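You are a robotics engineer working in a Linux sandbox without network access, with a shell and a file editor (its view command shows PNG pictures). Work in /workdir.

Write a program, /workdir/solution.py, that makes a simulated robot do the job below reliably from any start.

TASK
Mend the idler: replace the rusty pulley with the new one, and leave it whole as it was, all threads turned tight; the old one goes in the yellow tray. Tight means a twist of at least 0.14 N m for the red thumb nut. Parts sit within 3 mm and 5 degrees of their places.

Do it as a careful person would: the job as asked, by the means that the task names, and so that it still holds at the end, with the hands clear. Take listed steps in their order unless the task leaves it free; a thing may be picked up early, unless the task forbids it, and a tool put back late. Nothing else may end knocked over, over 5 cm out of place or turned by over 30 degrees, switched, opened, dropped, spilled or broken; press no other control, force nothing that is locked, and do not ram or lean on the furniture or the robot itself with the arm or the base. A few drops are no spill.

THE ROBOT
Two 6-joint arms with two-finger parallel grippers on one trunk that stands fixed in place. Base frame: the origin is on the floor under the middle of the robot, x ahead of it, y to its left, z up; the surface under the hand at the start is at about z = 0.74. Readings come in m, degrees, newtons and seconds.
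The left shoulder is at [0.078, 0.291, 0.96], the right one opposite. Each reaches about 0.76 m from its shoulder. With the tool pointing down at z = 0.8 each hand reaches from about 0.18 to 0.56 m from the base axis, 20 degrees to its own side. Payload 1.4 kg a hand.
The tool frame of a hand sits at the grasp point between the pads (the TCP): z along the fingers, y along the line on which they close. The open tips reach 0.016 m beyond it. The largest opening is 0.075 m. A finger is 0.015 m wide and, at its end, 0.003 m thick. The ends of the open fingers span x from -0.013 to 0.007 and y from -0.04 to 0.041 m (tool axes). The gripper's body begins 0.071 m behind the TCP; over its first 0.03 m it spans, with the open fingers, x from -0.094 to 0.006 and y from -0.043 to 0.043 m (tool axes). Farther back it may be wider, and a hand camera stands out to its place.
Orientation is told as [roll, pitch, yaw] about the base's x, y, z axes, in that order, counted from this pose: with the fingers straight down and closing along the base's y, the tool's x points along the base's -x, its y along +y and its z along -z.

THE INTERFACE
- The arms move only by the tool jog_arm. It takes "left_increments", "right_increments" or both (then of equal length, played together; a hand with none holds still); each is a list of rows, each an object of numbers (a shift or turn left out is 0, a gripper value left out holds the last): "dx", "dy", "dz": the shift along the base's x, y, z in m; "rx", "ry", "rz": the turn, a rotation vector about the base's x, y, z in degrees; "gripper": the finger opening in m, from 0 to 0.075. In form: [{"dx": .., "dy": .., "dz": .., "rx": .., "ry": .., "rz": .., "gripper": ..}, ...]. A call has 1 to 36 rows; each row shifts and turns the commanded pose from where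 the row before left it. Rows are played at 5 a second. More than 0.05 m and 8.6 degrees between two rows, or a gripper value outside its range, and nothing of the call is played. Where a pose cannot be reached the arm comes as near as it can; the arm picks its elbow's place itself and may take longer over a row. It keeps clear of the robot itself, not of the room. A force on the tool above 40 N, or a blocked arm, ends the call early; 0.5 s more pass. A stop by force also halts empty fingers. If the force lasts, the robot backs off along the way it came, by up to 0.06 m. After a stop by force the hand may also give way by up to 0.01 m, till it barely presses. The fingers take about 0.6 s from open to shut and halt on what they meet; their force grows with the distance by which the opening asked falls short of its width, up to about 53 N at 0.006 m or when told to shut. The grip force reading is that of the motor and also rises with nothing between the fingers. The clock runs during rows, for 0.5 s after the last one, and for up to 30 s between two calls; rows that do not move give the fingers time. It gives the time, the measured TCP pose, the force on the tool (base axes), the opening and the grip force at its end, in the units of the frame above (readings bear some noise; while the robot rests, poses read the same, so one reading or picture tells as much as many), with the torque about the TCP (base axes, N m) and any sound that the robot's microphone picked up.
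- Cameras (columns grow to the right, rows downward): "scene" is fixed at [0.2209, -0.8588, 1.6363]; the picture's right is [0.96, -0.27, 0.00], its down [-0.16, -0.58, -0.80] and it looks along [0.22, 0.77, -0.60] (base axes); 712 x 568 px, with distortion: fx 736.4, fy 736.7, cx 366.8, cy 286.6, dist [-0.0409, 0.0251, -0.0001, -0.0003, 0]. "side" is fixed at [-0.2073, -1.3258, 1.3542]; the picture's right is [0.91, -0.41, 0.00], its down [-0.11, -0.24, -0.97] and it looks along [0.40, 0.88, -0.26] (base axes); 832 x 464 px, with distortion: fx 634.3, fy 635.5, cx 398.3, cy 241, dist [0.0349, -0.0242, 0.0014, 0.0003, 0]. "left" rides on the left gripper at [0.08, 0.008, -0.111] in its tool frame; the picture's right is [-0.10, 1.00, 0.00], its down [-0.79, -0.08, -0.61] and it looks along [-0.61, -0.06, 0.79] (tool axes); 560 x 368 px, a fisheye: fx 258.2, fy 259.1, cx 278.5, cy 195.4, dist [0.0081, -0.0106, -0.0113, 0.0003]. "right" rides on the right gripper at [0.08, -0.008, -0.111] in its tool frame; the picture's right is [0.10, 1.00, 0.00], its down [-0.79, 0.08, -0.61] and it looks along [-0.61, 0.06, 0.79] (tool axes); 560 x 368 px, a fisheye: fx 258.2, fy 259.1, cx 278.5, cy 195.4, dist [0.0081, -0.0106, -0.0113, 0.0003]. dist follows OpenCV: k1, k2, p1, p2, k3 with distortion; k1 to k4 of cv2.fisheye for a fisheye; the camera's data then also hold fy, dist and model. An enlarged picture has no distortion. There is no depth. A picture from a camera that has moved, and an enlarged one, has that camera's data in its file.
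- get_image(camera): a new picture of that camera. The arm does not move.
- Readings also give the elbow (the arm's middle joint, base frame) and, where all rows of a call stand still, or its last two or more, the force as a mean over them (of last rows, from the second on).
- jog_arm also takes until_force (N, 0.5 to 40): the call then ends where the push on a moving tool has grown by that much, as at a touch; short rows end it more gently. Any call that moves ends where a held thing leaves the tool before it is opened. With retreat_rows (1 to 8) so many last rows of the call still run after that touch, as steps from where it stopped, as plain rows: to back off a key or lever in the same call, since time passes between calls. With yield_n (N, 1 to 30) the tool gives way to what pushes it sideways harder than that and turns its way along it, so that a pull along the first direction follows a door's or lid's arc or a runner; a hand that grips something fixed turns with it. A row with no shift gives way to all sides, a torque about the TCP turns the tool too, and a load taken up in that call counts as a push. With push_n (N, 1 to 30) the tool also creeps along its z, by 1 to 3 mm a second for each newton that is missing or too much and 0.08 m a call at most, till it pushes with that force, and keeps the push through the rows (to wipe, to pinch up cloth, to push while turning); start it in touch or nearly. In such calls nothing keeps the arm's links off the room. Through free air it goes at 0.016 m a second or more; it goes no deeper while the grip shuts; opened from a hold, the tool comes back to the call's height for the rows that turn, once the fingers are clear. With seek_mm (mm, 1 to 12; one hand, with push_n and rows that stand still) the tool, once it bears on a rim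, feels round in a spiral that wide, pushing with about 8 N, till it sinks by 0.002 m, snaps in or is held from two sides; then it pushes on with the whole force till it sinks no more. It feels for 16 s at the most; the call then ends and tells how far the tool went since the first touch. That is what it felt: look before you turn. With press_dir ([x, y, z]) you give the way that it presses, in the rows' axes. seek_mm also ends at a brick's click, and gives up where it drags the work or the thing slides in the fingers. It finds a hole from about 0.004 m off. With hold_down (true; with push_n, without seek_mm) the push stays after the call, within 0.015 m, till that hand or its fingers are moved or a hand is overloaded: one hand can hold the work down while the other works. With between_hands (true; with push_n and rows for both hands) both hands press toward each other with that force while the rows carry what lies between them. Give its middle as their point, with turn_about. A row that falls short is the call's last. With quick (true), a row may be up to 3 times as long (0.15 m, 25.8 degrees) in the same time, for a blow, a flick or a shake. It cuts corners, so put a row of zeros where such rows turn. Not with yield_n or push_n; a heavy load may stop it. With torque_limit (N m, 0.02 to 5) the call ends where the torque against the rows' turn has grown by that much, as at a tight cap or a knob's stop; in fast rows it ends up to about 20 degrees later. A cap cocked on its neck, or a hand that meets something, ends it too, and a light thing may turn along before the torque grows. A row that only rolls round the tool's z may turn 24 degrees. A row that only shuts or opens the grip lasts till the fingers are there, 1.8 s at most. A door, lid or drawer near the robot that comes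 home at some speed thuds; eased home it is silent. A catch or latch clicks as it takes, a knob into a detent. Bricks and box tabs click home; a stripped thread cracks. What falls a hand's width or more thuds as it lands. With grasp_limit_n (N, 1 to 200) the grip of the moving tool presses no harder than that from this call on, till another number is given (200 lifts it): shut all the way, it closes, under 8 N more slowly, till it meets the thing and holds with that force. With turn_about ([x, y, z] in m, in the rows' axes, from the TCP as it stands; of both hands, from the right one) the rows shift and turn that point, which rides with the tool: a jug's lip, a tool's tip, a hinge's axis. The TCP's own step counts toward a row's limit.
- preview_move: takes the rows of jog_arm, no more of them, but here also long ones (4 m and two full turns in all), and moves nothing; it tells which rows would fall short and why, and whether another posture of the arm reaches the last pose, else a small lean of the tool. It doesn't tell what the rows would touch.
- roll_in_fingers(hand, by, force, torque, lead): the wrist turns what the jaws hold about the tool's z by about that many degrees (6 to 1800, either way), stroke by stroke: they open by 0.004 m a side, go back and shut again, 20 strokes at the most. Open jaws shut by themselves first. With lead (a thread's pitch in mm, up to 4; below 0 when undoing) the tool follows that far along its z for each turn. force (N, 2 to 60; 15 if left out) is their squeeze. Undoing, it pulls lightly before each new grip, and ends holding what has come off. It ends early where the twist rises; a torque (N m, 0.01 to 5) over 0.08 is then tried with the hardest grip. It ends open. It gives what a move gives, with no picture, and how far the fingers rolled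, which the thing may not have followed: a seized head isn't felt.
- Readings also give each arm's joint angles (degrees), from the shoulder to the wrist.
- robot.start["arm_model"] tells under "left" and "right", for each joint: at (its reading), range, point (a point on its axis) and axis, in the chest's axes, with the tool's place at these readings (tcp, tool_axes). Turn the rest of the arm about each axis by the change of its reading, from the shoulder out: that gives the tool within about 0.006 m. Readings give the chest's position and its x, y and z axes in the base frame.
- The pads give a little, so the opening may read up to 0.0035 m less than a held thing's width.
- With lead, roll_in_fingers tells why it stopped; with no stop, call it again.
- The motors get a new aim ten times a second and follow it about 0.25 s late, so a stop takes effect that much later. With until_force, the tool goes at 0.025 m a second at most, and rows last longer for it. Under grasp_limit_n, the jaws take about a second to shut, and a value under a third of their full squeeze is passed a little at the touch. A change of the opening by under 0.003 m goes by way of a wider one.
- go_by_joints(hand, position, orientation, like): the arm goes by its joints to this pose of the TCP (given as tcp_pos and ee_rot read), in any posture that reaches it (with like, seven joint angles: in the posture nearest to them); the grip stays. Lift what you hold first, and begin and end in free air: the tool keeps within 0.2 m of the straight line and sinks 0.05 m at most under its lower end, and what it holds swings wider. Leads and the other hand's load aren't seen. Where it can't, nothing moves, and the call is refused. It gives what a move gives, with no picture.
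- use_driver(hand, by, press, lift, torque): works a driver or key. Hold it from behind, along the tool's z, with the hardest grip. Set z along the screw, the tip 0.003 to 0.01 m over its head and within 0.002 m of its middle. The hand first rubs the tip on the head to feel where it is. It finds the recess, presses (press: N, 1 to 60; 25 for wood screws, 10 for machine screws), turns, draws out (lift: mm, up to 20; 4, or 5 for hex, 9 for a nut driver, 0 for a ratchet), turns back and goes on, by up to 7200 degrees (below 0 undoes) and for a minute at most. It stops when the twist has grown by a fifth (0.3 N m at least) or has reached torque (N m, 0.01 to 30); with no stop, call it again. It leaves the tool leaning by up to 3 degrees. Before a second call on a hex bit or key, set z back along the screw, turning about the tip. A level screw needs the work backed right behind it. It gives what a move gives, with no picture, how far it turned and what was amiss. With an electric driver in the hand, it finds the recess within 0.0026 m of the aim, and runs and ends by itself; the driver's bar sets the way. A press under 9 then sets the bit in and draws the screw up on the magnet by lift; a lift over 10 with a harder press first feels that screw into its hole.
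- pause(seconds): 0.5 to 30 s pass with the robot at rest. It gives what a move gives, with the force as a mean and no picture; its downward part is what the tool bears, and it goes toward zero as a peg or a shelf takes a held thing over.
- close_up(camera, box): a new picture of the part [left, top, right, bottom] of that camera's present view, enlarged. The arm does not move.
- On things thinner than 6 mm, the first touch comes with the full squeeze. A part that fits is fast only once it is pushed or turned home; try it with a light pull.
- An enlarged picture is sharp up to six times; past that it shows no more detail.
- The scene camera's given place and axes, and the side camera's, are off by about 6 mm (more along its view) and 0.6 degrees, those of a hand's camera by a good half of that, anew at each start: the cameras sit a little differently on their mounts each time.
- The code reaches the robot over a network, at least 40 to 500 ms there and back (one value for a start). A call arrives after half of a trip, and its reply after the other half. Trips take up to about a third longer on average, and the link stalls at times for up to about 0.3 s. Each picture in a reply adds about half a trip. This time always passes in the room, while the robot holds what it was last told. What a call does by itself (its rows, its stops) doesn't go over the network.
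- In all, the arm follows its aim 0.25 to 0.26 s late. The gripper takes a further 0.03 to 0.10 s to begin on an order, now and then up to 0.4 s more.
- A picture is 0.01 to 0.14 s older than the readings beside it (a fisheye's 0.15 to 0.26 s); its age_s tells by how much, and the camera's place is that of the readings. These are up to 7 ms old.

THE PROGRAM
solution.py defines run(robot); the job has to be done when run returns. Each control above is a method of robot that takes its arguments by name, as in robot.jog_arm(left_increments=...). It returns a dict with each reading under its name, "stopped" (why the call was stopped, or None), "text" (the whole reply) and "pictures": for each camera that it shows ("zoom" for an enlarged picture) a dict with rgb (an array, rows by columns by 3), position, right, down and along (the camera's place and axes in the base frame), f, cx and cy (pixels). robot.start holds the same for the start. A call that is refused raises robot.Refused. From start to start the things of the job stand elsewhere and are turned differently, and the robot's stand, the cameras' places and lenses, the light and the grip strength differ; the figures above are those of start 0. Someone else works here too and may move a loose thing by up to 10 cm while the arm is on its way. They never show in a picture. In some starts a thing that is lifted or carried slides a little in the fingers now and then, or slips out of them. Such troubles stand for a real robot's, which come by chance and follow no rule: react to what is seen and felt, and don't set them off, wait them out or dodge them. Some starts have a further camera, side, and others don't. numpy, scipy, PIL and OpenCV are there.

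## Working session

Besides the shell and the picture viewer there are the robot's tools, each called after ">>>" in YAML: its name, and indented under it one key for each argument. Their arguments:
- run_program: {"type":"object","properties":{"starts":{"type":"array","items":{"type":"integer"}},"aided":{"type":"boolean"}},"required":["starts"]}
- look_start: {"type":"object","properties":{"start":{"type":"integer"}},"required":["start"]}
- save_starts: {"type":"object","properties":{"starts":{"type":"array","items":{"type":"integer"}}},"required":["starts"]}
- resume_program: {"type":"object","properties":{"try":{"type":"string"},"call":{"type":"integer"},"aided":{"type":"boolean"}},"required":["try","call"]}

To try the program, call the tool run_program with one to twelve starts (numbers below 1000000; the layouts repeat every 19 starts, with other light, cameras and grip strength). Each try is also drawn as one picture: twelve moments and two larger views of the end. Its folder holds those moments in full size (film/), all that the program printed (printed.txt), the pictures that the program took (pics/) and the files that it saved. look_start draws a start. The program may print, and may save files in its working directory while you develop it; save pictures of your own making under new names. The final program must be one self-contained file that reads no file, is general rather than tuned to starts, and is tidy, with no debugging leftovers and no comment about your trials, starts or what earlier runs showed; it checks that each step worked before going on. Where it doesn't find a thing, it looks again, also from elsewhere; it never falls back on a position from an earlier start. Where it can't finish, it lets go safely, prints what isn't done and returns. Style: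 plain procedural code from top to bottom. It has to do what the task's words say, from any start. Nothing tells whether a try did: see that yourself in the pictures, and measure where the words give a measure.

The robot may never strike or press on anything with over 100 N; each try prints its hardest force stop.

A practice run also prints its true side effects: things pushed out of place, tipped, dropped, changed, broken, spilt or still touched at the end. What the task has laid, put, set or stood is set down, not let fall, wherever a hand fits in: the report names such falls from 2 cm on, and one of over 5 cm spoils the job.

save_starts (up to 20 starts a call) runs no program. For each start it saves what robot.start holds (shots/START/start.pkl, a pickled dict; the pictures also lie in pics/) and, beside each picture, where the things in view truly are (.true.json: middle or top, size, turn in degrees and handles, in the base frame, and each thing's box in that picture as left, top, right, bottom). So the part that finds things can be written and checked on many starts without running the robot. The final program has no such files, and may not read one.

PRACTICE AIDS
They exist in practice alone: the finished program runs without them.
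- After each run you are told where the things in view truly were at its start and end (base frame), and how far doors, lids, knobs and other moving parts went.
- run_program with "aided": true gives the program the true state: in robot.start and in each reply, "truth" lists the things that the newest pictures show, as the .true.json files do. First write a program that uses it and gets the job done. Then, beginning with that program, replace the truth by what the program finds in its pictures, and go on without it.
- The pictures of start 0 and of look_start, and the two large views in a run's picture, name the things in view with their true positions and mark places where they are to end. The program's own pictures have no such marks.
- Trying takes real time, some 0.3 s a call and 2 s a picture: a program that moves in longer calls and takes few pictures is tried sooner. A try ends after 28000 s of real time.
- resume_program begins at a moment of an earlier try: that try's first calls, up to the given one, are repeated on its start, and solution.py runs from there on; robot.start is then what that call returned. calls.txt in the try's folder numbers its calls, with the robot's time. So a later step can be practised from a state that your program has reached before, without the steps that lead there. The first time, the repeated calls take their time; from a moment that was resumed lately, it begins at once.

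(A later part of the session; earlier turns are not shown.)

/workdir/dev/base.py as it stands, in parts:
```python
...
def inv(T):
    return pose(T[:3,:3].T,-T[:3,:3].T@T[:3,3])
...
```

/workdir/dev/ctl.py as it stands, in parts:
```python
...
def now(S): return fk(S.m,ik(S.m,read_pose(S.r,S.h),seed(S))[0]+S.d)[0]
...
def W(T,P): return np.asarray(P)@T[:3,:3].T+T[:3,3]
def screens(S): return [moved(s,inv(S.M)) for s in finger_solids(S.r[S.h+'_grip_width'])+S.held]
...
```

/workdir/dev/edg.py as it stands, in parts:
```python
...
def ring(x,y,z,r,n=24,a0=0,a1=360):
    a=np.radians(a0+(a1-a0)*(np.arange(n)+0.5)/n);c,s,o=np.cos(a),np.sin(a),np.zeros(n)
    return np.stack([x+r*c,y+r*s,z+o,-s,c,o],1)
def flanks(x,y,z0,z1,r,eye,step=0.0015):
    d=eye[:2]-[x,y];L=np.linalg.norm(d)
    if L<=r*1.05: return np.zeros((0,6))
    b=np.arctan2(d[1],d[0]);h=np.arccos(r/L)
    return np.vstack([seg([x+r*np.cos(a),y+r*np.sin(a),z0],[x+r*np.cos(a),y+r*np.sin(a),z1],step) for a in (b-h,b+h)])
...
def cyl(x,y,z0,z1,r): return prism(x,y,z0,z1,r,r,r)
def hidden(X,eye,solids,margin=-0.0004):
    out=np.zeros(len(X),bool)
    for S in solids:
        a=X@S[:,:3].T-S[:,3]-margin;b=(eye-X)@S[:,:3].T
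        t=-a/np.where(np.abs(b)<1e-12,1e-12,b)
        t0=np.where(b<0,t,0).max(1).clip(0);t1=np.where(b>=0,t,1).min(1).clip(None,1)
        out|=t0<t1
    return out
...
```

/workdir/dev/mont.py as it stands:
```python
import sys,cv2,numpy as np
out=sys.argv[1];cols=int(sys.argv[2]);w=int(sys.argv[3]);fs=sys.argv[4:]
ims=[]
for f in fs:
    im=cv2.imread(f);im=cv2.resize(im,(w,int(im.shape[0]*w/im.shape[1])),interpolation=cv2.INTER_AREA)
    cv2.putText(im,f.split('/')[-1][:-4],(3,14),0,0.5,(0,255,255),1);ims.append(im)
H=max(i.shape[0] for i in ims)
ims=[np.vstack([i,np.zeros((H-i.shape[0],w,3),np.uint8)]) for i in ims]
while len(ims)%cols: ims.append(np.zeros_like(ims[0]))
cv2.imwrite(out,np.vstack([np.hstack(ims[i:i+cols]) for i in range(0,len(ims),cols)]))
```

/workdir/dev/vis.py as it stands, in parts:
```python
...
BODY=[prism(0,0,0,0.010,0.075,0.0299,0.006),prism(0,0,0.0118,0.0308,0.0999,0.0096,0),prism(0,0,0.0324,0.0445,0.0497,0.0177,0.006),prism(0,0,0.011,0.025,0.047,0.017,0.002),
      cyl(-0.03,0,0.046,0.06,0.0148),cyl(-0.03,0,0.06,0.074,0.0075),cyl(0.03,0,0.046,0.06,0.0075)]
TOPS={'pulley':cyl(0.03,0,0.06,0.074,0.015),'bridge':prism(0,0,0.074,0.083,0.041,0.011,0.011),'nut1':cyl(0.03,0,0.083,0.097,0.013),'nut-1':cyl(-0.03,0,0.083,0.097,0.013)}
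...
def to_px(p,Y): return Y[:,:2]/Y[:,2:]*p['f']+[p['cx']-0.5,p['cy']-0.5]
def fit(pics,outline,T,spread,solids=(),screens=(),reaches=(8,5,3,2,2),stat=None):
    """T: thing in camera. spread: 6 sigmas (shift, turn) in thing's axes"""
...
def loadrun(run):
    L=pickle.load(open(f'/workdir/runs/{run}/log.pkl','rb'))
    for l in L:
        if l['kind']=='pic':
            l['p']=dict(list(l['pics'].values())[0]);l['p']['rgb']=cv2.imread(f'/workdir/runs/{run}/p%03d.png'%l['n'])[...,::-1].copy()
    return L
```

```bash
cd /workdir/dev; cat vis.py ctl.py e6.py
```

```text
def rounded(a,b,r,out,eye):
    a,b=np.array(a,float),np.array(b,float)
    n=np.cross(b-a,eye-a);n*=np.sign(n@out)/np.linalg.norm(n)
    return seg(a+r*n,b+r*n) if (n*out).min()>-0.05 else np.zeros((0,6))
def idler_edges(eye):
    E=[ring(0,0,0.0483,0.0015,8)]
    for s in (1,-1):
        for t in (1,-1):
            for z,up in ((0.01345,-1),(0.0292,1)):
                E.append(rounded([s*0.053,t*0.008,z],[s*0.099,t*0.008,z],0.00207,[0,t,up],eye))
                E.append(seg([s*0.0999,t*0.01,z+up*0.0005],[s*0.0999,t*0.01,z-up*0.003],0.001))
            E.append(seg([s*0.0999,t*0.0045,0.03125],[s*0.0999,t*0.0085,0.03125],0.001))
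            E.append(ring(s*0.06605,t*0.021,0.0143,0.0015,10))
        E.append(rounded([-0.066,s*0.0296,0.0102],[0.066,s*0.0296,0.0102],0.0003,[0,s,1],eye))
        E.append(rounded([s*0.0746,-0.022,0.0102],[s*0.0746,0.022,0.0102],0.0003,[s,0,1],eye))
        E.append(rounded([-0.042,s*0.01807,0.0324],[0.042,s*0.01807,0.0324],0,[0,s,-1],eye))
        E.append(rounded([s*0.0501,-0.012,0.0324],[s*0.0501,0.012,0.0324],0,[s,0,-1],eye))
        E.append(rounded([-0.042,s*0.0173,0.0443],[0.042,s*0.0173,0.0443],0.0008,[0,s,1],eye))
        E.append(rounded([s*0.0493,-0.012,0.0443],[s*0.0493,0.012,0.0443],0.0008,[s,0,1],eye))
        if s*eye[1]>0.03: E.append(seg([-0.042,s*0.018,0.0445],[0.042,s*0.018,0.0445]))
        if s*eye[0]>0.06: E.append(seg([s*0.05,-0.012,0.0445],[s*0.05,0.012,0.0445]))
    return np.vstack(E)
BODY=[prism(0,0,0,0.010,0.075,0.0299,0.006),prism(0,0,0.0118,0.0308,0.0999,0.0096,0),prism(0,0,0.0324,0.0445,0.0497,0.0177,0.006),prism(0,0,0.011,0.025,0.047,0.017,0.002),
      cyl(-0.03,0,0.046,0.06,0.0148),cyl(-0.03,0,0.06,0.074,0.0075),cyl(0.03,0,0.046,0.06,0.0075)]
TOPS={'pulley':cyl(0.03,0,0.06,0.074,0.015),'bridge':prism(0,0,0.074,0.083,0.041,0.011,0.011),'nut1':cyl(0.03,0,0.083,0.097,0.013),'nut-1':cyl(-0.03,0,0.083,0.097,0.013)}
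def nut_edges(eye,x=0,z=0):
    return np.vstack([ring(x,0,z+0.014,0.01156,36),ring(x,0,z+0.003,0.01156,36),flanks(x,0,z+0.004,z+0.013,0.01187,eye)])
def moved(S,T):
    n=S[:,:3]@T[:3,:3].T
    return np.c_[n,S[:,3]+n@T[:3,3]]
from scipy.spatial import ConvexHull
def hull(P):
    e=ConvexHull(P).equations;return np.c_[e[:,:3],-e[:,3]]
def finger_solids(w):
    tip=np.array([[8,-1,15],[-5,-1,15],[8,4,15],[-5,4,15],[8,-1,-14],[8,9,-14],[-31,-1,-14],[-31,9,-14]])/1000
    root=np.array([[8,-1,-14],[8,9,-14],[-31,-1,-14],[-31,9,-14],[8,-1,-70],[8,34,-70],[-95,-1,-70],[-95,34,-70]])/1000
    return [hull((P+[0,w/2,0])*[1,s,1]) for P in (tip,root) for s in (1,-1)]
def finger_edges(w):
    P=np.array([[6.6,3.94,8],[6.61,7.74,-13.48],[6.91,18.61,-40],[5,0,13.44],[-4.13,0,13.44],[-16.61,0.02,-0.28],[-31.67,1.02,-17]])/1000
    E=np.vstack([seg(a+0.1*(b-a),a+k*(b-a),0.0012) for a,b,k in ((P[0],P[1],.9),(P[1],P[2],.6),(P[3],P[4],.8),(P[4],P[5],.9),(P[5],P[6],.9))])
    return np.vstack([(E+[0,w/2,0,0,0,0])*[1,s,1,1,s,1] for s in (1,-1)])
def to_px(p,Y): return Y[:,:2]/Y[:,2:]*p['f']+[p['cx']-0.5,p['cy']-0.5]
def fit(pics,outline,T,spread,solids=(),screens=(),reaches=(8,5,3,2,2),stat=None):
    """T: thing in camera. spread: 6 sigmas (shift, turn) in thing's axes"""
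    T0=T;spread=np.asarray(spread,float)
    for reach in reaches:
        eye=inv(T)[:3,3];E=outline(eye)
        E=E[~hidden(E[:,:3],eye,list(solids)+[moved(S,inv(T)) for S in screens])]
        Y=E[:,:3]@T[:3,:3].T+T[:3,3];A=[];b=[];total=0
        for p in pics:
            if 'img' not in p: p['img']=prep(p['rgb'])
            u=to_px(p,Y);d=to_px(p,Y+1e-4*E[:,3:]@T[:3,:3].T)-u;ln=np.linalg.norm(d,axis=1)
            n=np.stack([d[:,1],-d[:,0]],1)/np.maximum(ln,1e-9)[:,None]
            ok=(u.min(1)>4)&(u[:,0]<p['img'].shape[1]-5)&(u[:,1]<p['img'].shape[0]-5)&(Y[:,2]>0.02)
            if not ok.any(): continue
            off,st=find_edges(p['img'],u[ok],n[ok],reach);total+=ok.sum()
            Yk,nk=Y[ok],n[ok]
            g=np.c_[nk,-(nk*Yk[:,:2]).sum(1)/Yk[:,2]]*(p['f']/Yk[:,2:])@T[:3,:3]
            good=st>4
            A.append(np.c_[g,np.cross(E[ok,:3],g)][good]);b.append(off[good])
            if stat is not None: stat[id(p)]=(u[ok],off,st)
        if total<12: return T,0.0,None
        A=np.vstack(A);b=np.concatenate(b)
        x0=np.r_[T0[:3,:3].T@(T[:3,3]-T0[:3,3]),logr(T0[:3,:3].T@T[:3,:3])];x=np.zeros(6)
        for sc in np.geomspace(reach,max(0.4,reach/5),6):
            w=0.3/(sc**2+(b-A@x)**2)
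            H=A.T@(w[:,None]*A)+np.diag(spread**-2)
            x=np.linalg.solve(H,A.T@(w*b)-x0/spread**2)
        T=T@pose(rotv(x[3:]),x[:3])
    return T,(np.abs(b-A@x)<0.8).sum()/total,np.sqrt(np.diag(np.linalg.inv(H)))
def hues(rgb):
    r,g,b=np.moveaxis(cv2.GaussianBlur(rgb,(0,0),1).astype('f4'),2,0);t=r+g+b+30
    return dict(blue=(b-r)/t>0.08,red=(r-g)/t>0.33)
def corners(x0,x1,y,z0,z1): return np.array([[a,b,c] for a in (x0,x1) for b in (-y,y) for c in (z0,z1)])
def rough_idler(p,T,shift=60):
    """match the rail's blue"""
    m=cv2.resize(hues(p['rgb'])['blue'].astype('f4')*2-1,None,fx=.5,fy=.5,interpolation=cv2.INTER_AREA);k=shift//2
    m=cv2.copyMakeBorder(m,k,k,k,k,cv2.BORDER_CONSTANT,value=-0.3);best=(-1e9,)
    for yaw in np.arange(-8,8.1,2):
        for sc in (0.92,0.96,1,1.04,1.08):
            C=pose(T[:3,:3]@Rz(yaw),T[:3,3]*sc);t=np.zeros(np.array(m.shape)-2*k,'f4')
            for P,v in ((corners(-.1,.1,.01,.0115,.0315),1),(corners(-.05,.05,.018,.012,.045),0)):
                cv2.fillConvexPoly(t,cv2.convexHull((to_px(p,P@C[:3,:3].T+C[:3,3])*8).astype('i4')),v,cv2.LINE_8,4)
            sco=cv2.matchTemplate(m,t,cv2.TM_CCORR);_,v,_,(i,j)=cv2.minMaxLoc(sco)
            if v>best[0]: best=(v,C,2*(np.array([i,j])-k),v/max(t.sum(),1))
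    _,C,d,q=best;a=C[:3,3]+C[:3,2]*0.02;b=a+np.r_[d/p['f']*a[2],0]
    return pose(rotv(np.cross(a,b)/np.linalg.norm(a)/np.linalg.norm(b)),np.zeros(3))@C,q
def find_mount(pics,widths,C):
    """camera in tool"""
    p,w=pics[0],widths[0];gr=prep(p['rgb']).sum(2)
    G=np.dstack([cv2.GaussianBlur(cv2.Sobel(gr,5,a,1-a),(0,0),3) for a in (1,0)]);E=finger_edges(w);T=inv(C);best=(-1,)
    Y=E[:,:3]@T[:3,:3].T+T[:3,3];d=to_px(p,Y+1e-4*E[:,3:]@T[:3,:3].T)-to_px(p,Y);n=np.stack([d[:,1],-d[:,0]],1)/np.linalg.norm(d,axis=1)[:,None]
    for x in np.mgrid[-12:12.1:1,-12:12.1:1,-10:10.1:2.5].reshape(3,-1).T/1000:
        i=np.clip(to_px(p,Y+x).round().astype(int),0,559)
        v=np.minimum(np.abs((G[i[:,1],i[:,0]]*n).sum(1)),100).sum()
        if v>best[0]: best=(v,x)
    T[:3,3]+=best[1]
    T,q,sd=fit([p],lambda eye:E,T,[.004]*3+[.004]*3,reaches=(10,6,4,3,3))
    return inv(T),q
def loadrun(run):
    L=pickle.load(open(f'/workdir/runs/{run}/log.pkl','rb'))
    for l in L:
        if l['kind']=='pic':
            l['p']=dict(list(l['pics'].values())[0]);l['p']['rgb']=cv2.imread(f'/workdir/runs/{run}/p%03d.png'%l['n'])[...,::-1].copy()
    return L
from types import SimpleNamespace
from scipy.optimize import least_squares
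np.set_printoptions(suppress=True,linewidth=200)
def setup(robot,h):
    r=robot.start;rec('start',r);S=SimpleNamespace(robot=robot,h=h,sg=1 if h=='left' else -1,m=r['arm_model'][h],lens=r['pictures'][h],r=r,d=np.zeros(6),views=[])
    S.cmd=read_pose(r,h);S.told=inv(S.cmd)@campose(S.lens);S.M=S.told.copy();S.on=dict(TOPS);S.held=[]
    return S
def seed(S): return np.array(S.r[S.h+'_joint angles'])[J]
def now(S): return fk(S.m,ik(S.m,read_pose(S.r,S.h),seed(S))[0]+S.d)[0]
def hand(p,yaw,tilt=22):
    R=Rz(yaw)@Ry(-tilt)@DOWN
    return pose(R,np.array(p)-R@[0.0066,0,0.0134]-Rz(yaw)@[0.0036,0,0])
def between(A,B,step=0.03,ang=7.5):
    d=B[:3,3]-A[:3,3];w=logr(B[:3,:3]@A[:3,:3].T);n=max(1,int(np.ceil(max(np.linalg.norm(d)/step,np.degrees(np.linalg.norm(w))/ang))))
    return [pose(rotv(w*k/n)@A[:3,:3],A[:3,3]+d*k/n) for k in range(1,n+1)]
def tocmd(S,T):
    q,e=ik(S.m,T,seed(S)+S.d)
    if e>1e-3: print('unreachable',e,q.round(0))
    return fk(S.m,q-S.d)[0]
def play(S,steps,tag='',**kw):
    rows=[]
    for s in steps:
        if isinstance(s,dict): rows.append(s);continue
        C=tocmd(S,s);rr=rows_between(S.cmd,C,0.045*(3 if kw.get('quick') else 1),8.5*(3 if kw.get('quick') else 1));rows+=rr;S.cmd=C;S.aim=s
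    S.r=rec('move',S.robot.jog_arm(**{S.h+'_increments':rows},**kw),cmd=S.cmd,tag=tag)
    if S.r['stopped']: print('STOP',S.r['stopped']);S.cmd=read_pose(S.r,S.h)
    return S.r
def go(S,T,step=0.03,**kw): return play(S,between(fk(S.m,ik(S.m,S.cmd,seed(S))[0]+S.d)[0],T,step)+[{}],**kw)
def show(S,t=''):
    r,h=S.r,S.h;print(t,'t%.0f'%r['time_s'],'rd-cmd',((read_pose(r,h)-S.cmd)[:3,3]*1000).round(1),np.degrees(logr(read_pose(r,h)[:3,:3]@S.cmd[:3,:3].T)).round(1),'F',r[h+'_ft_force'],'T',r[h+'_wrist_torque'],'w',r[h+'_grip_width'],r[h+'_gripper_force'],{k:v for k,v in r.items() if 'sound' in k or 'heard' in k})
def zoom(S,X,pad=10,least=94,**kw): return snap(S.robot,S.h,boxfor(S.lens,now(S)@S.M,X,pad,least),**kw)
def W(T,P): return np.asarray(P)@T[:3,:3].T+T[:3,3]
def screens(S): return [moved(s,inv(S.M)) for s in finger_solids(S.r[S.h+'_grip_width'])+S.held]
def look_idler(S,first=False):
    p=zoom(S,W(S.I,np.vstack([corners(-.1,.1,.03,0,.035),corners(-.04,.04,.01,.08,.1)])),pad=25 if first else 6,tag='idler')
    T=inv(now(S)@S.M)@S.I;best=(None,-1)
    solids=BODY+list(S.on.values())
    for a,b in ([(0,0),(4,0),(-4,0),(0,4),(0,-4),(4,4),(-4,4),(4,-4),(-4,-4)] if first else [(0,0)]):
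        T1=T@pose(Rx(a)@Ry(b),[0,0,0])
        if first: T1=rough_idler(p,T1)[0]
        T1,q,sd=fit([p],idler_edges,T1,[.01]*3+[.06]*3,solids,screens(S),reaches=(10,8,5,5,3,2,2) if first else (6,4,3,2,2))
        if q>best[1]: best=(T1,q)
        if q>0.8: break
    T,q=best
    if q<0.6: print('BAD idler fit',q);return None
    S.views.append((ik(S.m,read_pose(S.r,S.h),seed(S))[0],inv(T)@inv(S.M)));S.seen=T
    if len(S.views)<=6: calibrate(S)
    return S.I@inv(T)@inv(S.M)
def calibrate(S):
    I0=S.I0
    def idl(x): return pose(Rz(x[9])@I0[:3,:3],I0[:3,3]+x[6:9]/1000)
    def res(x):
        o=[]
        for q,A in S.views:
            T=fk(S.m,q+x[:6])[0];B=idl(x)@A
            o+=[*((T-B)[:3,3]*1000/0.8),*(np.degrees(logr(T[:3,:3]@B[:3,:3].T))/0.15)]
        return np.r_[o,x/np.r_[[2]*6,10,10,1,3]]
    x=least_squares(res,np.zeros(10)).x;S.d=x[:6];S.I=idl(x)
def prepare(robot):
    r=robot.start;b=thing(r,'idler bridge')[0];c=np.array(b['centre'])
    h='left' if c[1]>=0 else 'right';S=setup(robot,h);S.I=S.I0=pose(Rz(b['yaw']+180),[c[0],c[1],0.74])
    o='right' if h=='left' else 'left'
    robot.jog_arm(**{o+'_increments':rows_between(read_pose(r,o),pose(DOWN,[0.25,-S.sg*0.4,1.0]))})
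    go(S,pose(DOWN,[0.3,S.sg*0.22,0.95]))
    p=snap(robot,h,boxfor(S.lens,S.told,[[0.005,s*0.05,z] for s in (-1,1) for z in (0.02,-0.03)],pad=10),tag='finger')
    S.M,q=find_mount([p],[S.r[h+'_grip_width']],S.told)
    az=azim(S,c)
    for k,(dy,tilt) in enumerate(((0,15),(-40,22),(40,22))):
        go(S,hand(np.r_[c[:2]-Rz(az+dy)[:2,0]*0.03,0.875],az+dy,tilt));look_idler(S,k<2)
    print('offs',S.d.round(1),'idler',S.I[:3,3].round(4),'mount q',q)
    return S
def azim(S,p): return np.degrees(np.arctan2(p[1]-S.sg*0.3,p[0]-0.06))
def see_nut(S,s,z,tag='nut'):
    p=zoom(S,W(S.I,corners(s*.03-.015,s*.03+.015,.015,z-.01,z+.02)),tag=tag)
    T=S.seen@pose(np.eye(3),[s*.03,0,z])
    T,q,sd=fit([p],nut_edges,T,[.003]*3+[.05,.05,1e-4],[cyl(0,0,.003,.014,.0116)],screens(S),reaches=(20,12,8,5,3,3))
    N=inv(S.seen)@T
    return N,q
def arc(n,a0,a1,dz=0,tilt=22,step=20):
    k=int(np.ceil(abs(a1-a0)/step))
    return [hand(n+[0,0,dz*i/k],a0+(a1-a0)*i/k,tilt) for i in range(1,k+1)]
UP=np.array([0,0,1.])
def lifted(T,dz): return pose(T[:3,:3],T[:3,3]+dz*UP)
def held_pose(S,outline,guess,solids,ext,spread=(.003,.003,.003,.08,.08,1e-4),tag='held'):
    p=zoom(S,W(now(S)@guess,ext),tag=tag)
    T,q,sd=fit([p],outline,inv(S.M)@guess,spread,solids,[moved(s,inv(S.M)) for s in finger_solids(S.r[S.h+'_grip_width']+0.002)],reaches=(25,16,10,6,4,3,3))
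    return S.M@T,q
NUT=[cyl(0,0,.003,.014,.0116)];NUTX=corners(-.016,.016,.016,-.008,.018)
def unscrew(S,s,A=55):
    h=S.h;n=W(S.I,[s*.03,0,0.0855]);az=azim(S,n)
    go(S,hand(n+[0,0,0.03],az-A));play(S,[{'gripper':0.036}]);go(S,hand(n,az-A),0.01)
    z=0.0;lead=2*A/360/1000
    for k in range(50):
        play(S,[{'gripper':0.0},{}]+arc(n+z*UP,az-A,az+A,lead)+[{}],quick=True);z+=lead
        if z>0.006:
            z0=S.r[h+'_tcp_pos'][2];f0=S.r[h+'_ft_force'][2]
            play(S,[hand(n+(z+0.004)*UP,az+A),{},{}]);dz=S.r[h+'_tcp_pos'][2]-z0;df=S.r[h+'_ft_force'][2]-f0
            print('z %.2f pull dz %.1f df %.1f'%(z*1000,dz*1000,df),end=' | ')
            if dz>0.0025 and df>-3:
                show(S,'free?');zoom(S,[n+z*UP],least=110,tag='free')
                go(S,hand(n+0.03*UP,az+A),0.004);show(S,'lift');return n,az+A,z
            play(S,[hand(n+z*UP,az+A)])
        play(S,[{'gripper':0.036},{}]+arc(n+z*UP,az+A,az-A)+[{}],quick=True)
        if k%6==5 or z>0.006:
            look_idler(S);N,q=see_nut(S,s,0.083+z);print(k,'nut',(N[:3,3]*1000).round(2),np.degrees(logr(N[:3,:3])).round(1),round(q,2))
def park(S,G,spot,yaw):
    T=pose(Rz(yaw)@(S.aim@G)[:3,:3],spot)@inv(G)
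    go(S,pose(T[:3,:3],np.r_[T[:2,3],S.aim[2,3]]));go(S,lifted(T,0.006),0.02)
    for dz in (0.003,0.001,-0.001,-0.003): play(S,[lifted(T,dz),{}]);show(S,'down %.0f'%(dz*1000))
    play(S,[{'gripper':0.042},{}]);go(S,lifted(T,0.12))
def run(robot):
    S=prepare(robot);h=S.h
    for s in (1,-1):
        n,yaw,z=unscrew(S,s)
        G=inv(hand(n+z*UP,yaw))@pose(np.eye(3),n+(z-0.0025)*UP)
        G2,q=held_pose(S,nut_edges,G,NUT,NUTX);print('held',((inv(G)@G2)[:3,3]*1000).round(1),np.degrees(logr((inv(G)@G2)[:3,:3])).round(1),q)
        del S.on['nut%d'%s]
        park(S,G2,W(S.I,[0.02+s*0.035,0.10,0]),-55)
        print([(t['name'],t['centre'],t['tilt']) for t in S.r['truth'] if 'nut' in t['name']])
    c=W(S.I,[0,0,0.0755]);yaw=-90*S.sg
    go(S,hand(c+0.04*UP,yaw));play(S,[{'gripper':0.034}]);look_idler(S);zoom(S,W(S.I,corners(-.045,.045,.012,.07,.1)),tag='bridge')
    go(S,hand(c,yaw),0.01);play(S,[{'gripper':0.0},{}]);show(S,'grip')
    zoom(S,W(S.I,corners(-.045,.045,.012,.07,.1)),tag='bridge')
    for dz in (0.004,0.01,0.02,0.035): go(S,hand(c+dz*UP,yaw),0.004);show(S,'up')
    zoom(S,W(S.I,corners(-.045,.045,.012,.07,.12)),tag='bridge')
    G=inv(hand(c,yaw))@pose(S.I[:3,:3],c-0.0015*UP)
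    park(S,G,W(S.I,[0.12,0.09,0]),0);del S.on['bridge']
    zoom(S,W(S.I,corners(0.07,.17,.012,0,.01)+[0,0.09,0]),tag='bridge')
    c=W(S.I,[0,0,0.12]);az=azim(S,c)
    for dy,t in ((-60,22),(-30,30),(0,22),(30,30),(60,22),(30,10),(-30,10)):
        go(S,hand(c,az+dy,t));look_idler(S);zoom(S,W(S.I,corners(-.04,.04,.012,.06,.1)),tag='studs')
    print([(t['name'],t['centre'],t['tilt']) for t in S.r['truth']if 'centre' in t])
    pickle.dump({k:v for k,v in vars(S).items() if k!='robot'},open('state.pkl','wb'))
```

```bash
cd /workdir; cat runs/008_start7/printed.txt | tail -40 | cut -c1-300; python3 - <<'E'
import pickle
L=pickle.load(open('runs/008_start7/log.pkl','rb'))
print([(l['n'],l.get('tag')) for l in L if l['kind']=='pic'])
E
```

```text
offs [ 0.1 -0.7  1.5 -1.   0.6  0.5] idler [0.4764 0.101  0.7401] mount q 0.9824561403508771
5 nut [30.44 -0.23 85.71] [ 0.3 -0.   0. ] 0.83
11 nut [30.36  0.16 86.71] [ 0.5 -0.1 -0. ] 0.83
17 nut [30.44  0.02 88.76] [0.4 0.  0. ] 0.85
z 6.11 pull dz 3.0 df -1.0 | free? t132 rd-cmd [-0.2 -0.4  1.1] [-0.2  0.5 -0. ] F [-0.3, 0.3, -0.8] T [-0.04, 0.0, -0.01] w 0.0226 55.3 {}
lift t134 rd-cmd [-0.4 -0.7  0.8] [-0.1  0.4 -0. ] F [-0.1, 0.5, -1.2] T [-0.06, 0.01, -0.01] w 0.0226 54.8 {}
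held [-0.3 -0.4 -2. ] [ 0.5 -0.6 -0. ] 0.711864406779661
down 3 t140 rd-cmd [0.1 0.4 2.9] [ 0.2 -0.   0.3] F [0.7, -0.6, 1.4] T [0.04, 0.03, 0.04] w 0.0226 54.9 {}
down 1 t141 rd-cmd [-0.1  0.8  2.4] [ 0.2 -0.   0.3] F [-0.6, 0.2, 0.9] T [0.03, 0.0, 0.03] w 0.0226 54.6 {}
down -1 t142 rd-cmd [0.2 0.8 2.1] [0.2 0.1 0.3] F [-1.4, 0.5, 1.9] T [0.01, 0.02, 0.03] w 0.0226 54.8 {}
down -3 t143 rd-cmd [-0.1  0.3  2.6] [ 0.2 -0.   0.2] F [0.5, 0.6, 2.2] T [0.04, 0.04, 0.02] w 0.0226 55.2 {}
[('red thumb nut', [0.38, 0.155, 0.747], 0), ('red thumb nut', [0.478, 0.07, 0.83], 0)]
5 nut [-29.42   0.13  85.2 ] [-0.  -0.2 -0. ] 0.86
11 nut [-29.52   0.12  86.91] [ 0.  -0.2 -0. ] 0.83
17 nut [-29.5    0.12  88.75] [-0.1 -0.2 -0. ] 0.86
z 6.11 pull dz 2.5 df -0.8 | 19 nut [-29.11   0.24  89.31] [-0.1 -0.2 -0. ] 0.86
z 6.42 pull dz 1.4 df -3.7 | 20 nut [-29.1    0.36  89.42] [ 0.  -0.2 -0. ] 0.86
z 6.72 pull dz 2.3 df 0.1 | 21 nut [-29.14  -0.16  89.4 ] [-0.1 -0.1  0. ] 0.88
z 7.03 pull dz 2.4 df -1.3 | 22 nut [-29.01   0.23  89.41] [-0.1 -0.2  0. ] 0.83
z 7.33 pull dz 3.2 df -1.1 | free? t293 rd-cmd [ 0.9 -0.9  2.3] [ 0.   0.2 -0. ] F [3.4, -2.1, -1.2] T [-0.05, -0.03, 0.01] w 0.0226 55.2 {}
lift t295 rd-cmd [ 0.3 -0.7  1.5] [ 0.1  0.4 -0.1] F [0.6, 1.3, -1.7] T [-0.06, -0.03, -0.02] w 0.0226 54.9 {}
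held [-2.6 -1.4 -0.8] [-3.6 -0.6 -0. ] 0.21052631578947367
down 3 t301 rd-cmd [ 0.8 -0.   3.9] [0.1 0.2 0.2] F [1.0, 0.0, -0.3] T [0.01, 0.01, 0.03] w 0.0226 55.1 {}
down 1 t302 rd-cmd [0.6 0.1 3.8] [0.1 0.2 0.2] F [-0.2, 0.3, 1.4] T [0.0, -0.01, 0.03] w 0.0226 54.7 {}
down -1 t303 rd-cmd [0.8 0.1 3.9] [0.1 0.2 0.2] F [0.7, 0.1, 4.0] T [-0.03, -0.01, 0.0] w 0.0226 54.7 {}
down -3 t304 rd-cmd [0.8 0.1 5.6] [0.1 0.2 0.2] F [-2.1, 1.4, 6.9] T [0.0, 0.01, -0.02] w 0.0226 54.9 {}
[('red thumb nut', [0.38, 0.155, 0.747], 0), ('red thumb nut', [0.383, 0.083, 0.747], 0)]
grip t315 rd-cmd [1.1 0.1 3.4] [-0.   0.1  0.2] F [-0.4, -0.4, 1.8] T [0.04, 0.02, -0.01] w 0.0167 55.5 {}
up t317 rd-cmd [0.6 0.3 1.2] [-0.   0.2  0.3] F [-0.5, -0.1, -2.1] T [-0.01, -0.04, -0.01] w 0.0167 54.4 {}
up t318 rd-cmd [ 0.9 -0.1  1.6] [-0.   0.2  0.2] F [0.5, 0.3, -1.5] T [-0.01, -0.01, 0.0] w 0.0167 54.4 {}
up t319 rd-cmd [ 1.3 -0.1  2.1] [-0.   0.2  0.2] F [-4.8, 1.7, -1.3] T [0.0, -0.06, 0.01] w 0.0167 54.7 {}
up t321 rd-cmd [ 1.  -0.6  1.4] [-0.   0.2  0.2] F [0.8, -0.1, -1.7] T [0.0, 0.01, -0.03] w 0.0167 55.2 {}
down 3 t326 rd-cmd [ 0.2 -0.3 11.2] [-0.1  0.3  0.3] F [-2.9, 1.1, 26.1] T [0.29, -0.02, -0.01] w 0.0167 54.7 {}
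down 1 t327 rd-cmd [-0.5 -0.4 12.2] [-0.3  0.5  0.3] F [-1.8, 2.0, 28.4] T [0.26, -0.03, -0.02] w 0.0167 55.3 {}
down -1 t328 rd-cmd [-1.4 -1.1 12.2] [-0.4  0.8  0.3] F [-2.4, 2.1, 28.7] T [0.14, -0.07, -0.02] w 0.0167 54.9 {}
down -3 t329 rd-cmd [-1.4 -1.  13.2] [-0.7  0.9  0.4] F [-4.6, 2.6, 30.8] T [0.21, -0.16, -0.04] w 0.0167 54.9 {}
[('pulley', [0.429, -0.044, 0.747], 0), ('brass spacer', [0.478, 0.13, 0.793], 0), ('pulley', [0.478, 0.07, 0.793], 0), ('brass spacer', [0.478, 0.07, 0.807], 0), ('idler bridge', [0.379, 0.214, 0.75], 90), ('red thumb nut', [0.38, 0.155, 0.747], 0), ('red thumb nut', [0.383, 0.083, 0.747], 0), ('ru
[(2, 'finger'), (4, 'idler'), (6, 'idler'), (8, 'idler'), (24, 'idler'), (25, 'nut'), (38, 'idler'), (39, 'nut'), (52, 'idler'), (53, 'nut'), (58, 'free'), (60, 'held'), (84, 'idler'), (85, 'nut'), (98, 'idler'), (99, 'nut'), (112, 'idler'), (113, 'nut'), (120, 'idler'), (121, 'nut'), (126, 'idler'), (127, 'nut'), (132, 'idler'), (133, 'nut'), (138, 'idler'), (139, 'nut'), (142, 'free'), (144, 'held'), (155, 'idler'), (156, 'bridge'), (159, 'bridge'), (164, 'bridge'), (173, 'bridge'), (175, 'idler'), (176, 'studs'), (178, 'idler'), (179, 'studs'), (181, 'idler'), (182, 'studs'), (184, 'idler'), (185, 'studs'), (187, 'idler'), (188, 'studs'), (190, 'idler'), (191, 'studs'), (193, 'idler'), (194, 'studs')]
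```

View /workdir/runs/008_start7/film.png

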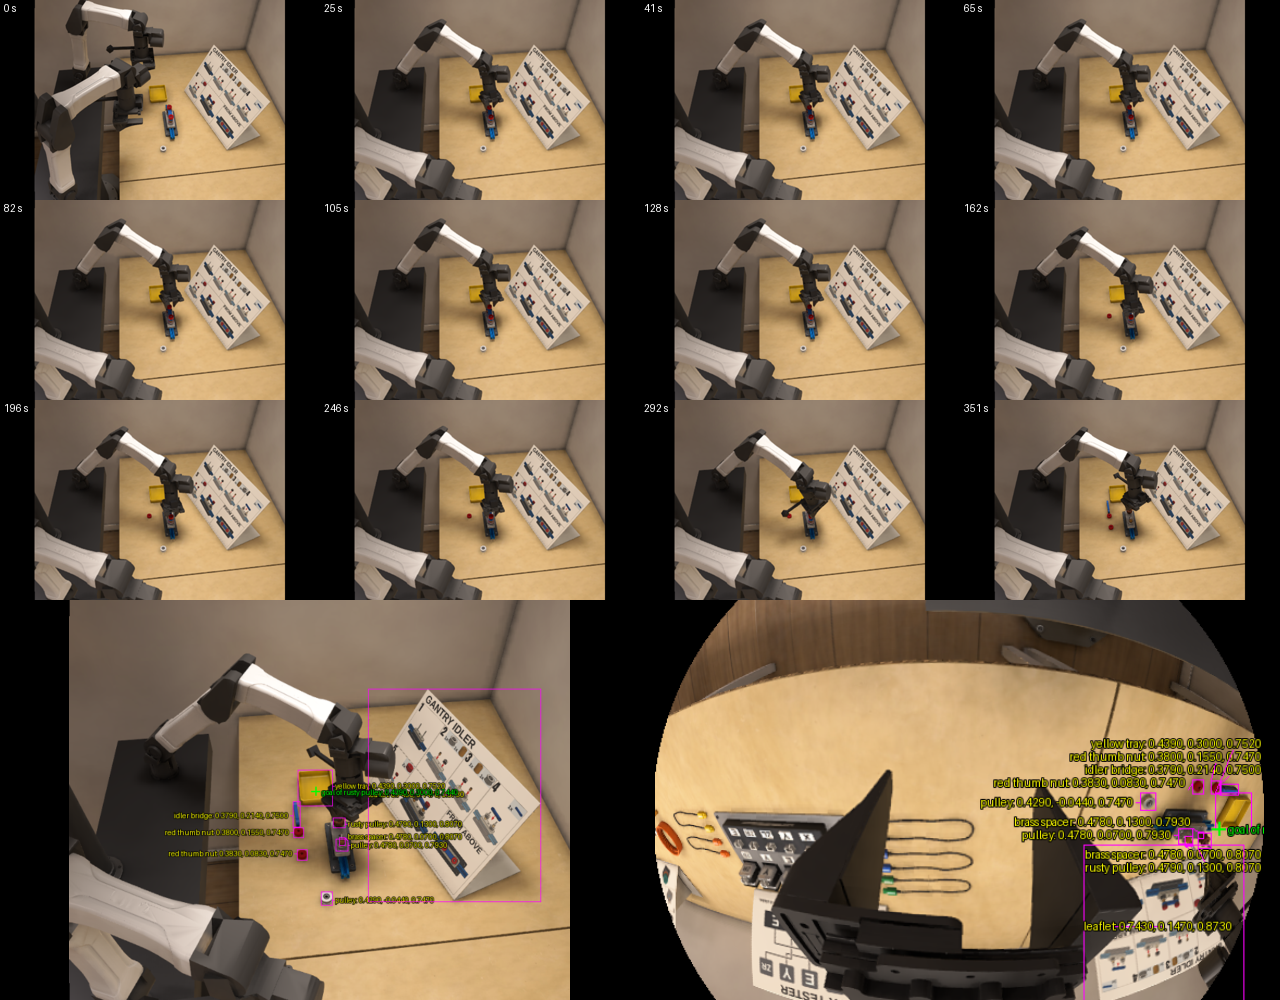

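```bash
cd /workdir; R=runs/008_start7; python3 dev/mont.py m1.png 3 480 $R/p060.png $R/p144.png $R/p156.png $R/p159.png $R/p164.png $R/p173.png; python3 dev/mont.py m2.png 3 520 $R/p176.png $R/p179.png $R/p182.png $R/p185.png $R/p188.png $R/p191.png; grep -n tray $R/printed.txt | cut -c300-900
```

```text
('rusty pulley', [0.479, 0.13, 0.807], 0), ('yellow tray', [0.439, 0.3, 0.752], 0), ('leaflet', [0.743, 0.147, 0.873], 0)]
```

View /workdir/m1.png

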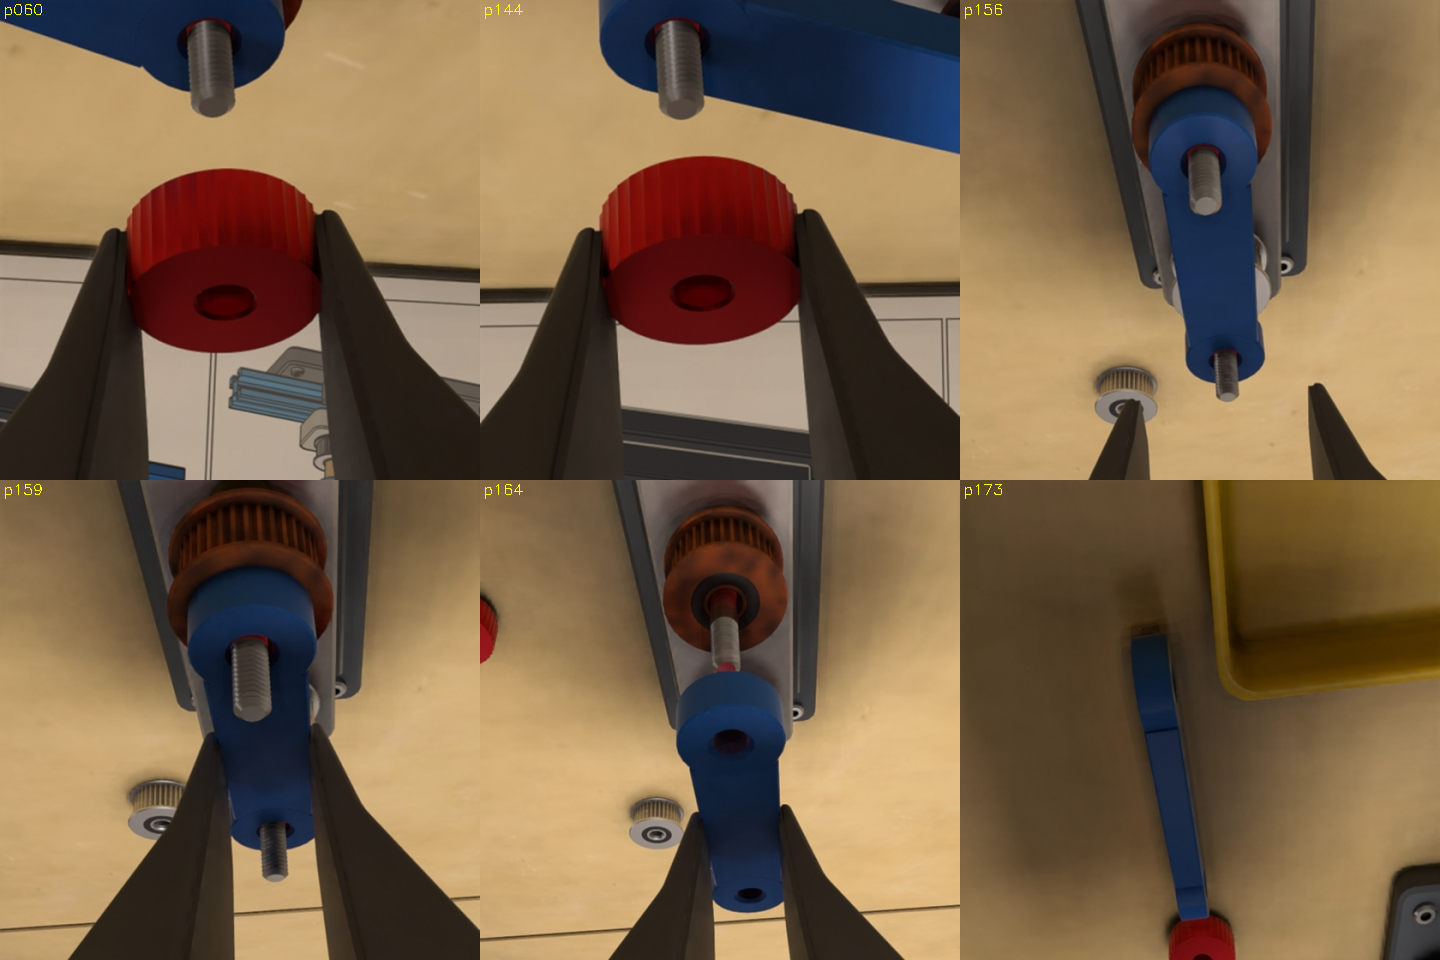

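View /workdir/m2.png

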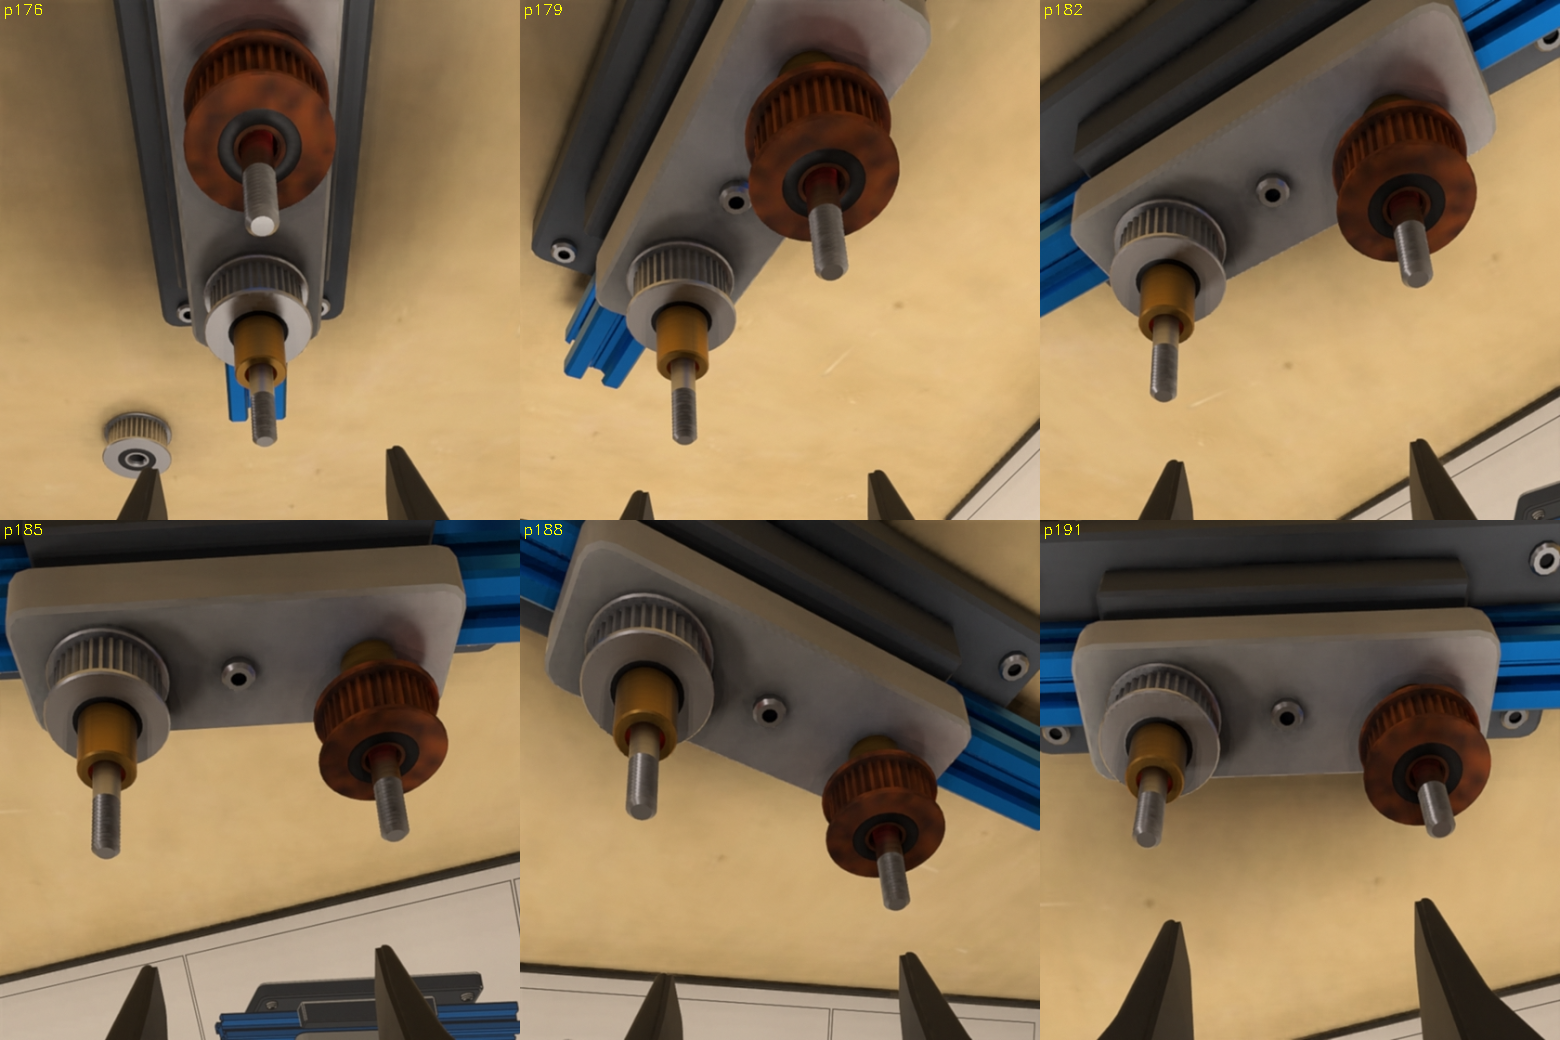

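```bash
cd /workdir/dev; cat > g1.py <<'E'
for f in 'base mv edg vis ctl'.split(): exec(open(f+'.py').read())
L=loadrun('008_start7');S=SimpleNamespace(**pickle.load(open('../runs/008_start7/state.pkl','rb')))
V={}
def idl(n):
    l=L[n];p=l['p'];S.r=L[n]['r'] if 'left_tcp_pos' in L[n]['r'] else [k for k in L[:n] if k['kind']=='move'][-1]['r']
    T=inv(now(S)@S.M)@S.I
    T,q,sd=fit([p],idler_edges,T,[.01]*3+[.06]*3,BODY+[TOPS['pulley']]+([TOPS['bridge']] if n<170 else []),screens(S),reaches=(8,6,4,3,2,2))
    return T,q,sd
for n in (155,175,178,181,184,187,190,193):
    T,q,sd=idl(n);V[n+1]=T;print(n,round(q,2),(sd[:3]*1000).round(2),np.degrees(sd[3:]).round(2))
pickle.dump({n:(L[n]['p'],T) for n,T in V.items()},open('g1.pkl','wb'))
E
python3 g1.py
cat > g2.py <<'E'
for f in 'base mv edg vis ctl'.split(): exec(open(f+'.py').read())
V=pickle.load(open('g1.pkl','rb'))
def overlay(p,T,E,solids,box=None,k=4):
    eye=inv(T)[:3,3];E=E[~hidden(E[:,:3],eye,solids)];u=to_px(p,W(T,E[:,:3]))
    lo=np.maximum(u.min(0)-15,0).astype(int);hi=np.minimum(u.max(0)+15,560).astype(int)
    im=cv2.resize(p['rgb'][lo[1]:hi[1],lo[0]:hi[0],::-1],None,fx=k,fy=k,interpolation=cv2.INTER_CUBIC)
    im=(255*(im/255)**0.7).astype('u1')
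    for a in (u-lo+0.5)*k-0.5: cv2.circle(im,tuple((a*8).astype(int).tolist()),10,(0,255,0),-1,cv2.LINE_AA,3)
    return im
if __name__=='__main__':
  for n in (176,185,188):
    p,T=V[n];eye=inv(T)[:3,3];E=[]
    for s in (1,-1): E+=[flanks(s*.03,0,.075,.0935,.003,eye),ring(s*.03,0,.0945,.0022,12)]
    E+=[ring(.03,0,.074,.014,36),ring(.03,0,.060,.014,36),ring(.03,0,.074,.0078,24),ring(-.03,0,.06,.014,36),ring(-.03,0,.046,.014,36)]
    cv2.imwrite('o%d.png'%n,overlay(p,T,np.vstack(E),[cyl(.03,0,.06,.074,.0118),cyl(-.03,0,.046,.06,.0118)],k=3))
E
python3 g2.py; cd ..; python3 dev/mont.py m1.png 2 900 dev/o185.png dev/o188.png
```

```text
155 0.88 [0.12 0.03 0.14] [0.07 0.09 0.03]
175 0.95 [0.12 0.03 0.14] [0.06 0.07 0.03]
178 0.93 [0.15 0.12 0.21] [0.09 0.09 0.05]
181 0.95 [0.05 0.1  0.14] [0.11 0.12 0.07]
184 0.96 [0.06 0.1  0.11] [0.11 0.12 0.09]
187 0.95 [0.05 0.1  0.14] [0.11 0.1  0.06]
190 0.96 [0.04 0.08 0.11] [0.1  0.11 0.05]
193 0.74 [0.06 0.08 0.15] [0.12 0.09 0.04]
```

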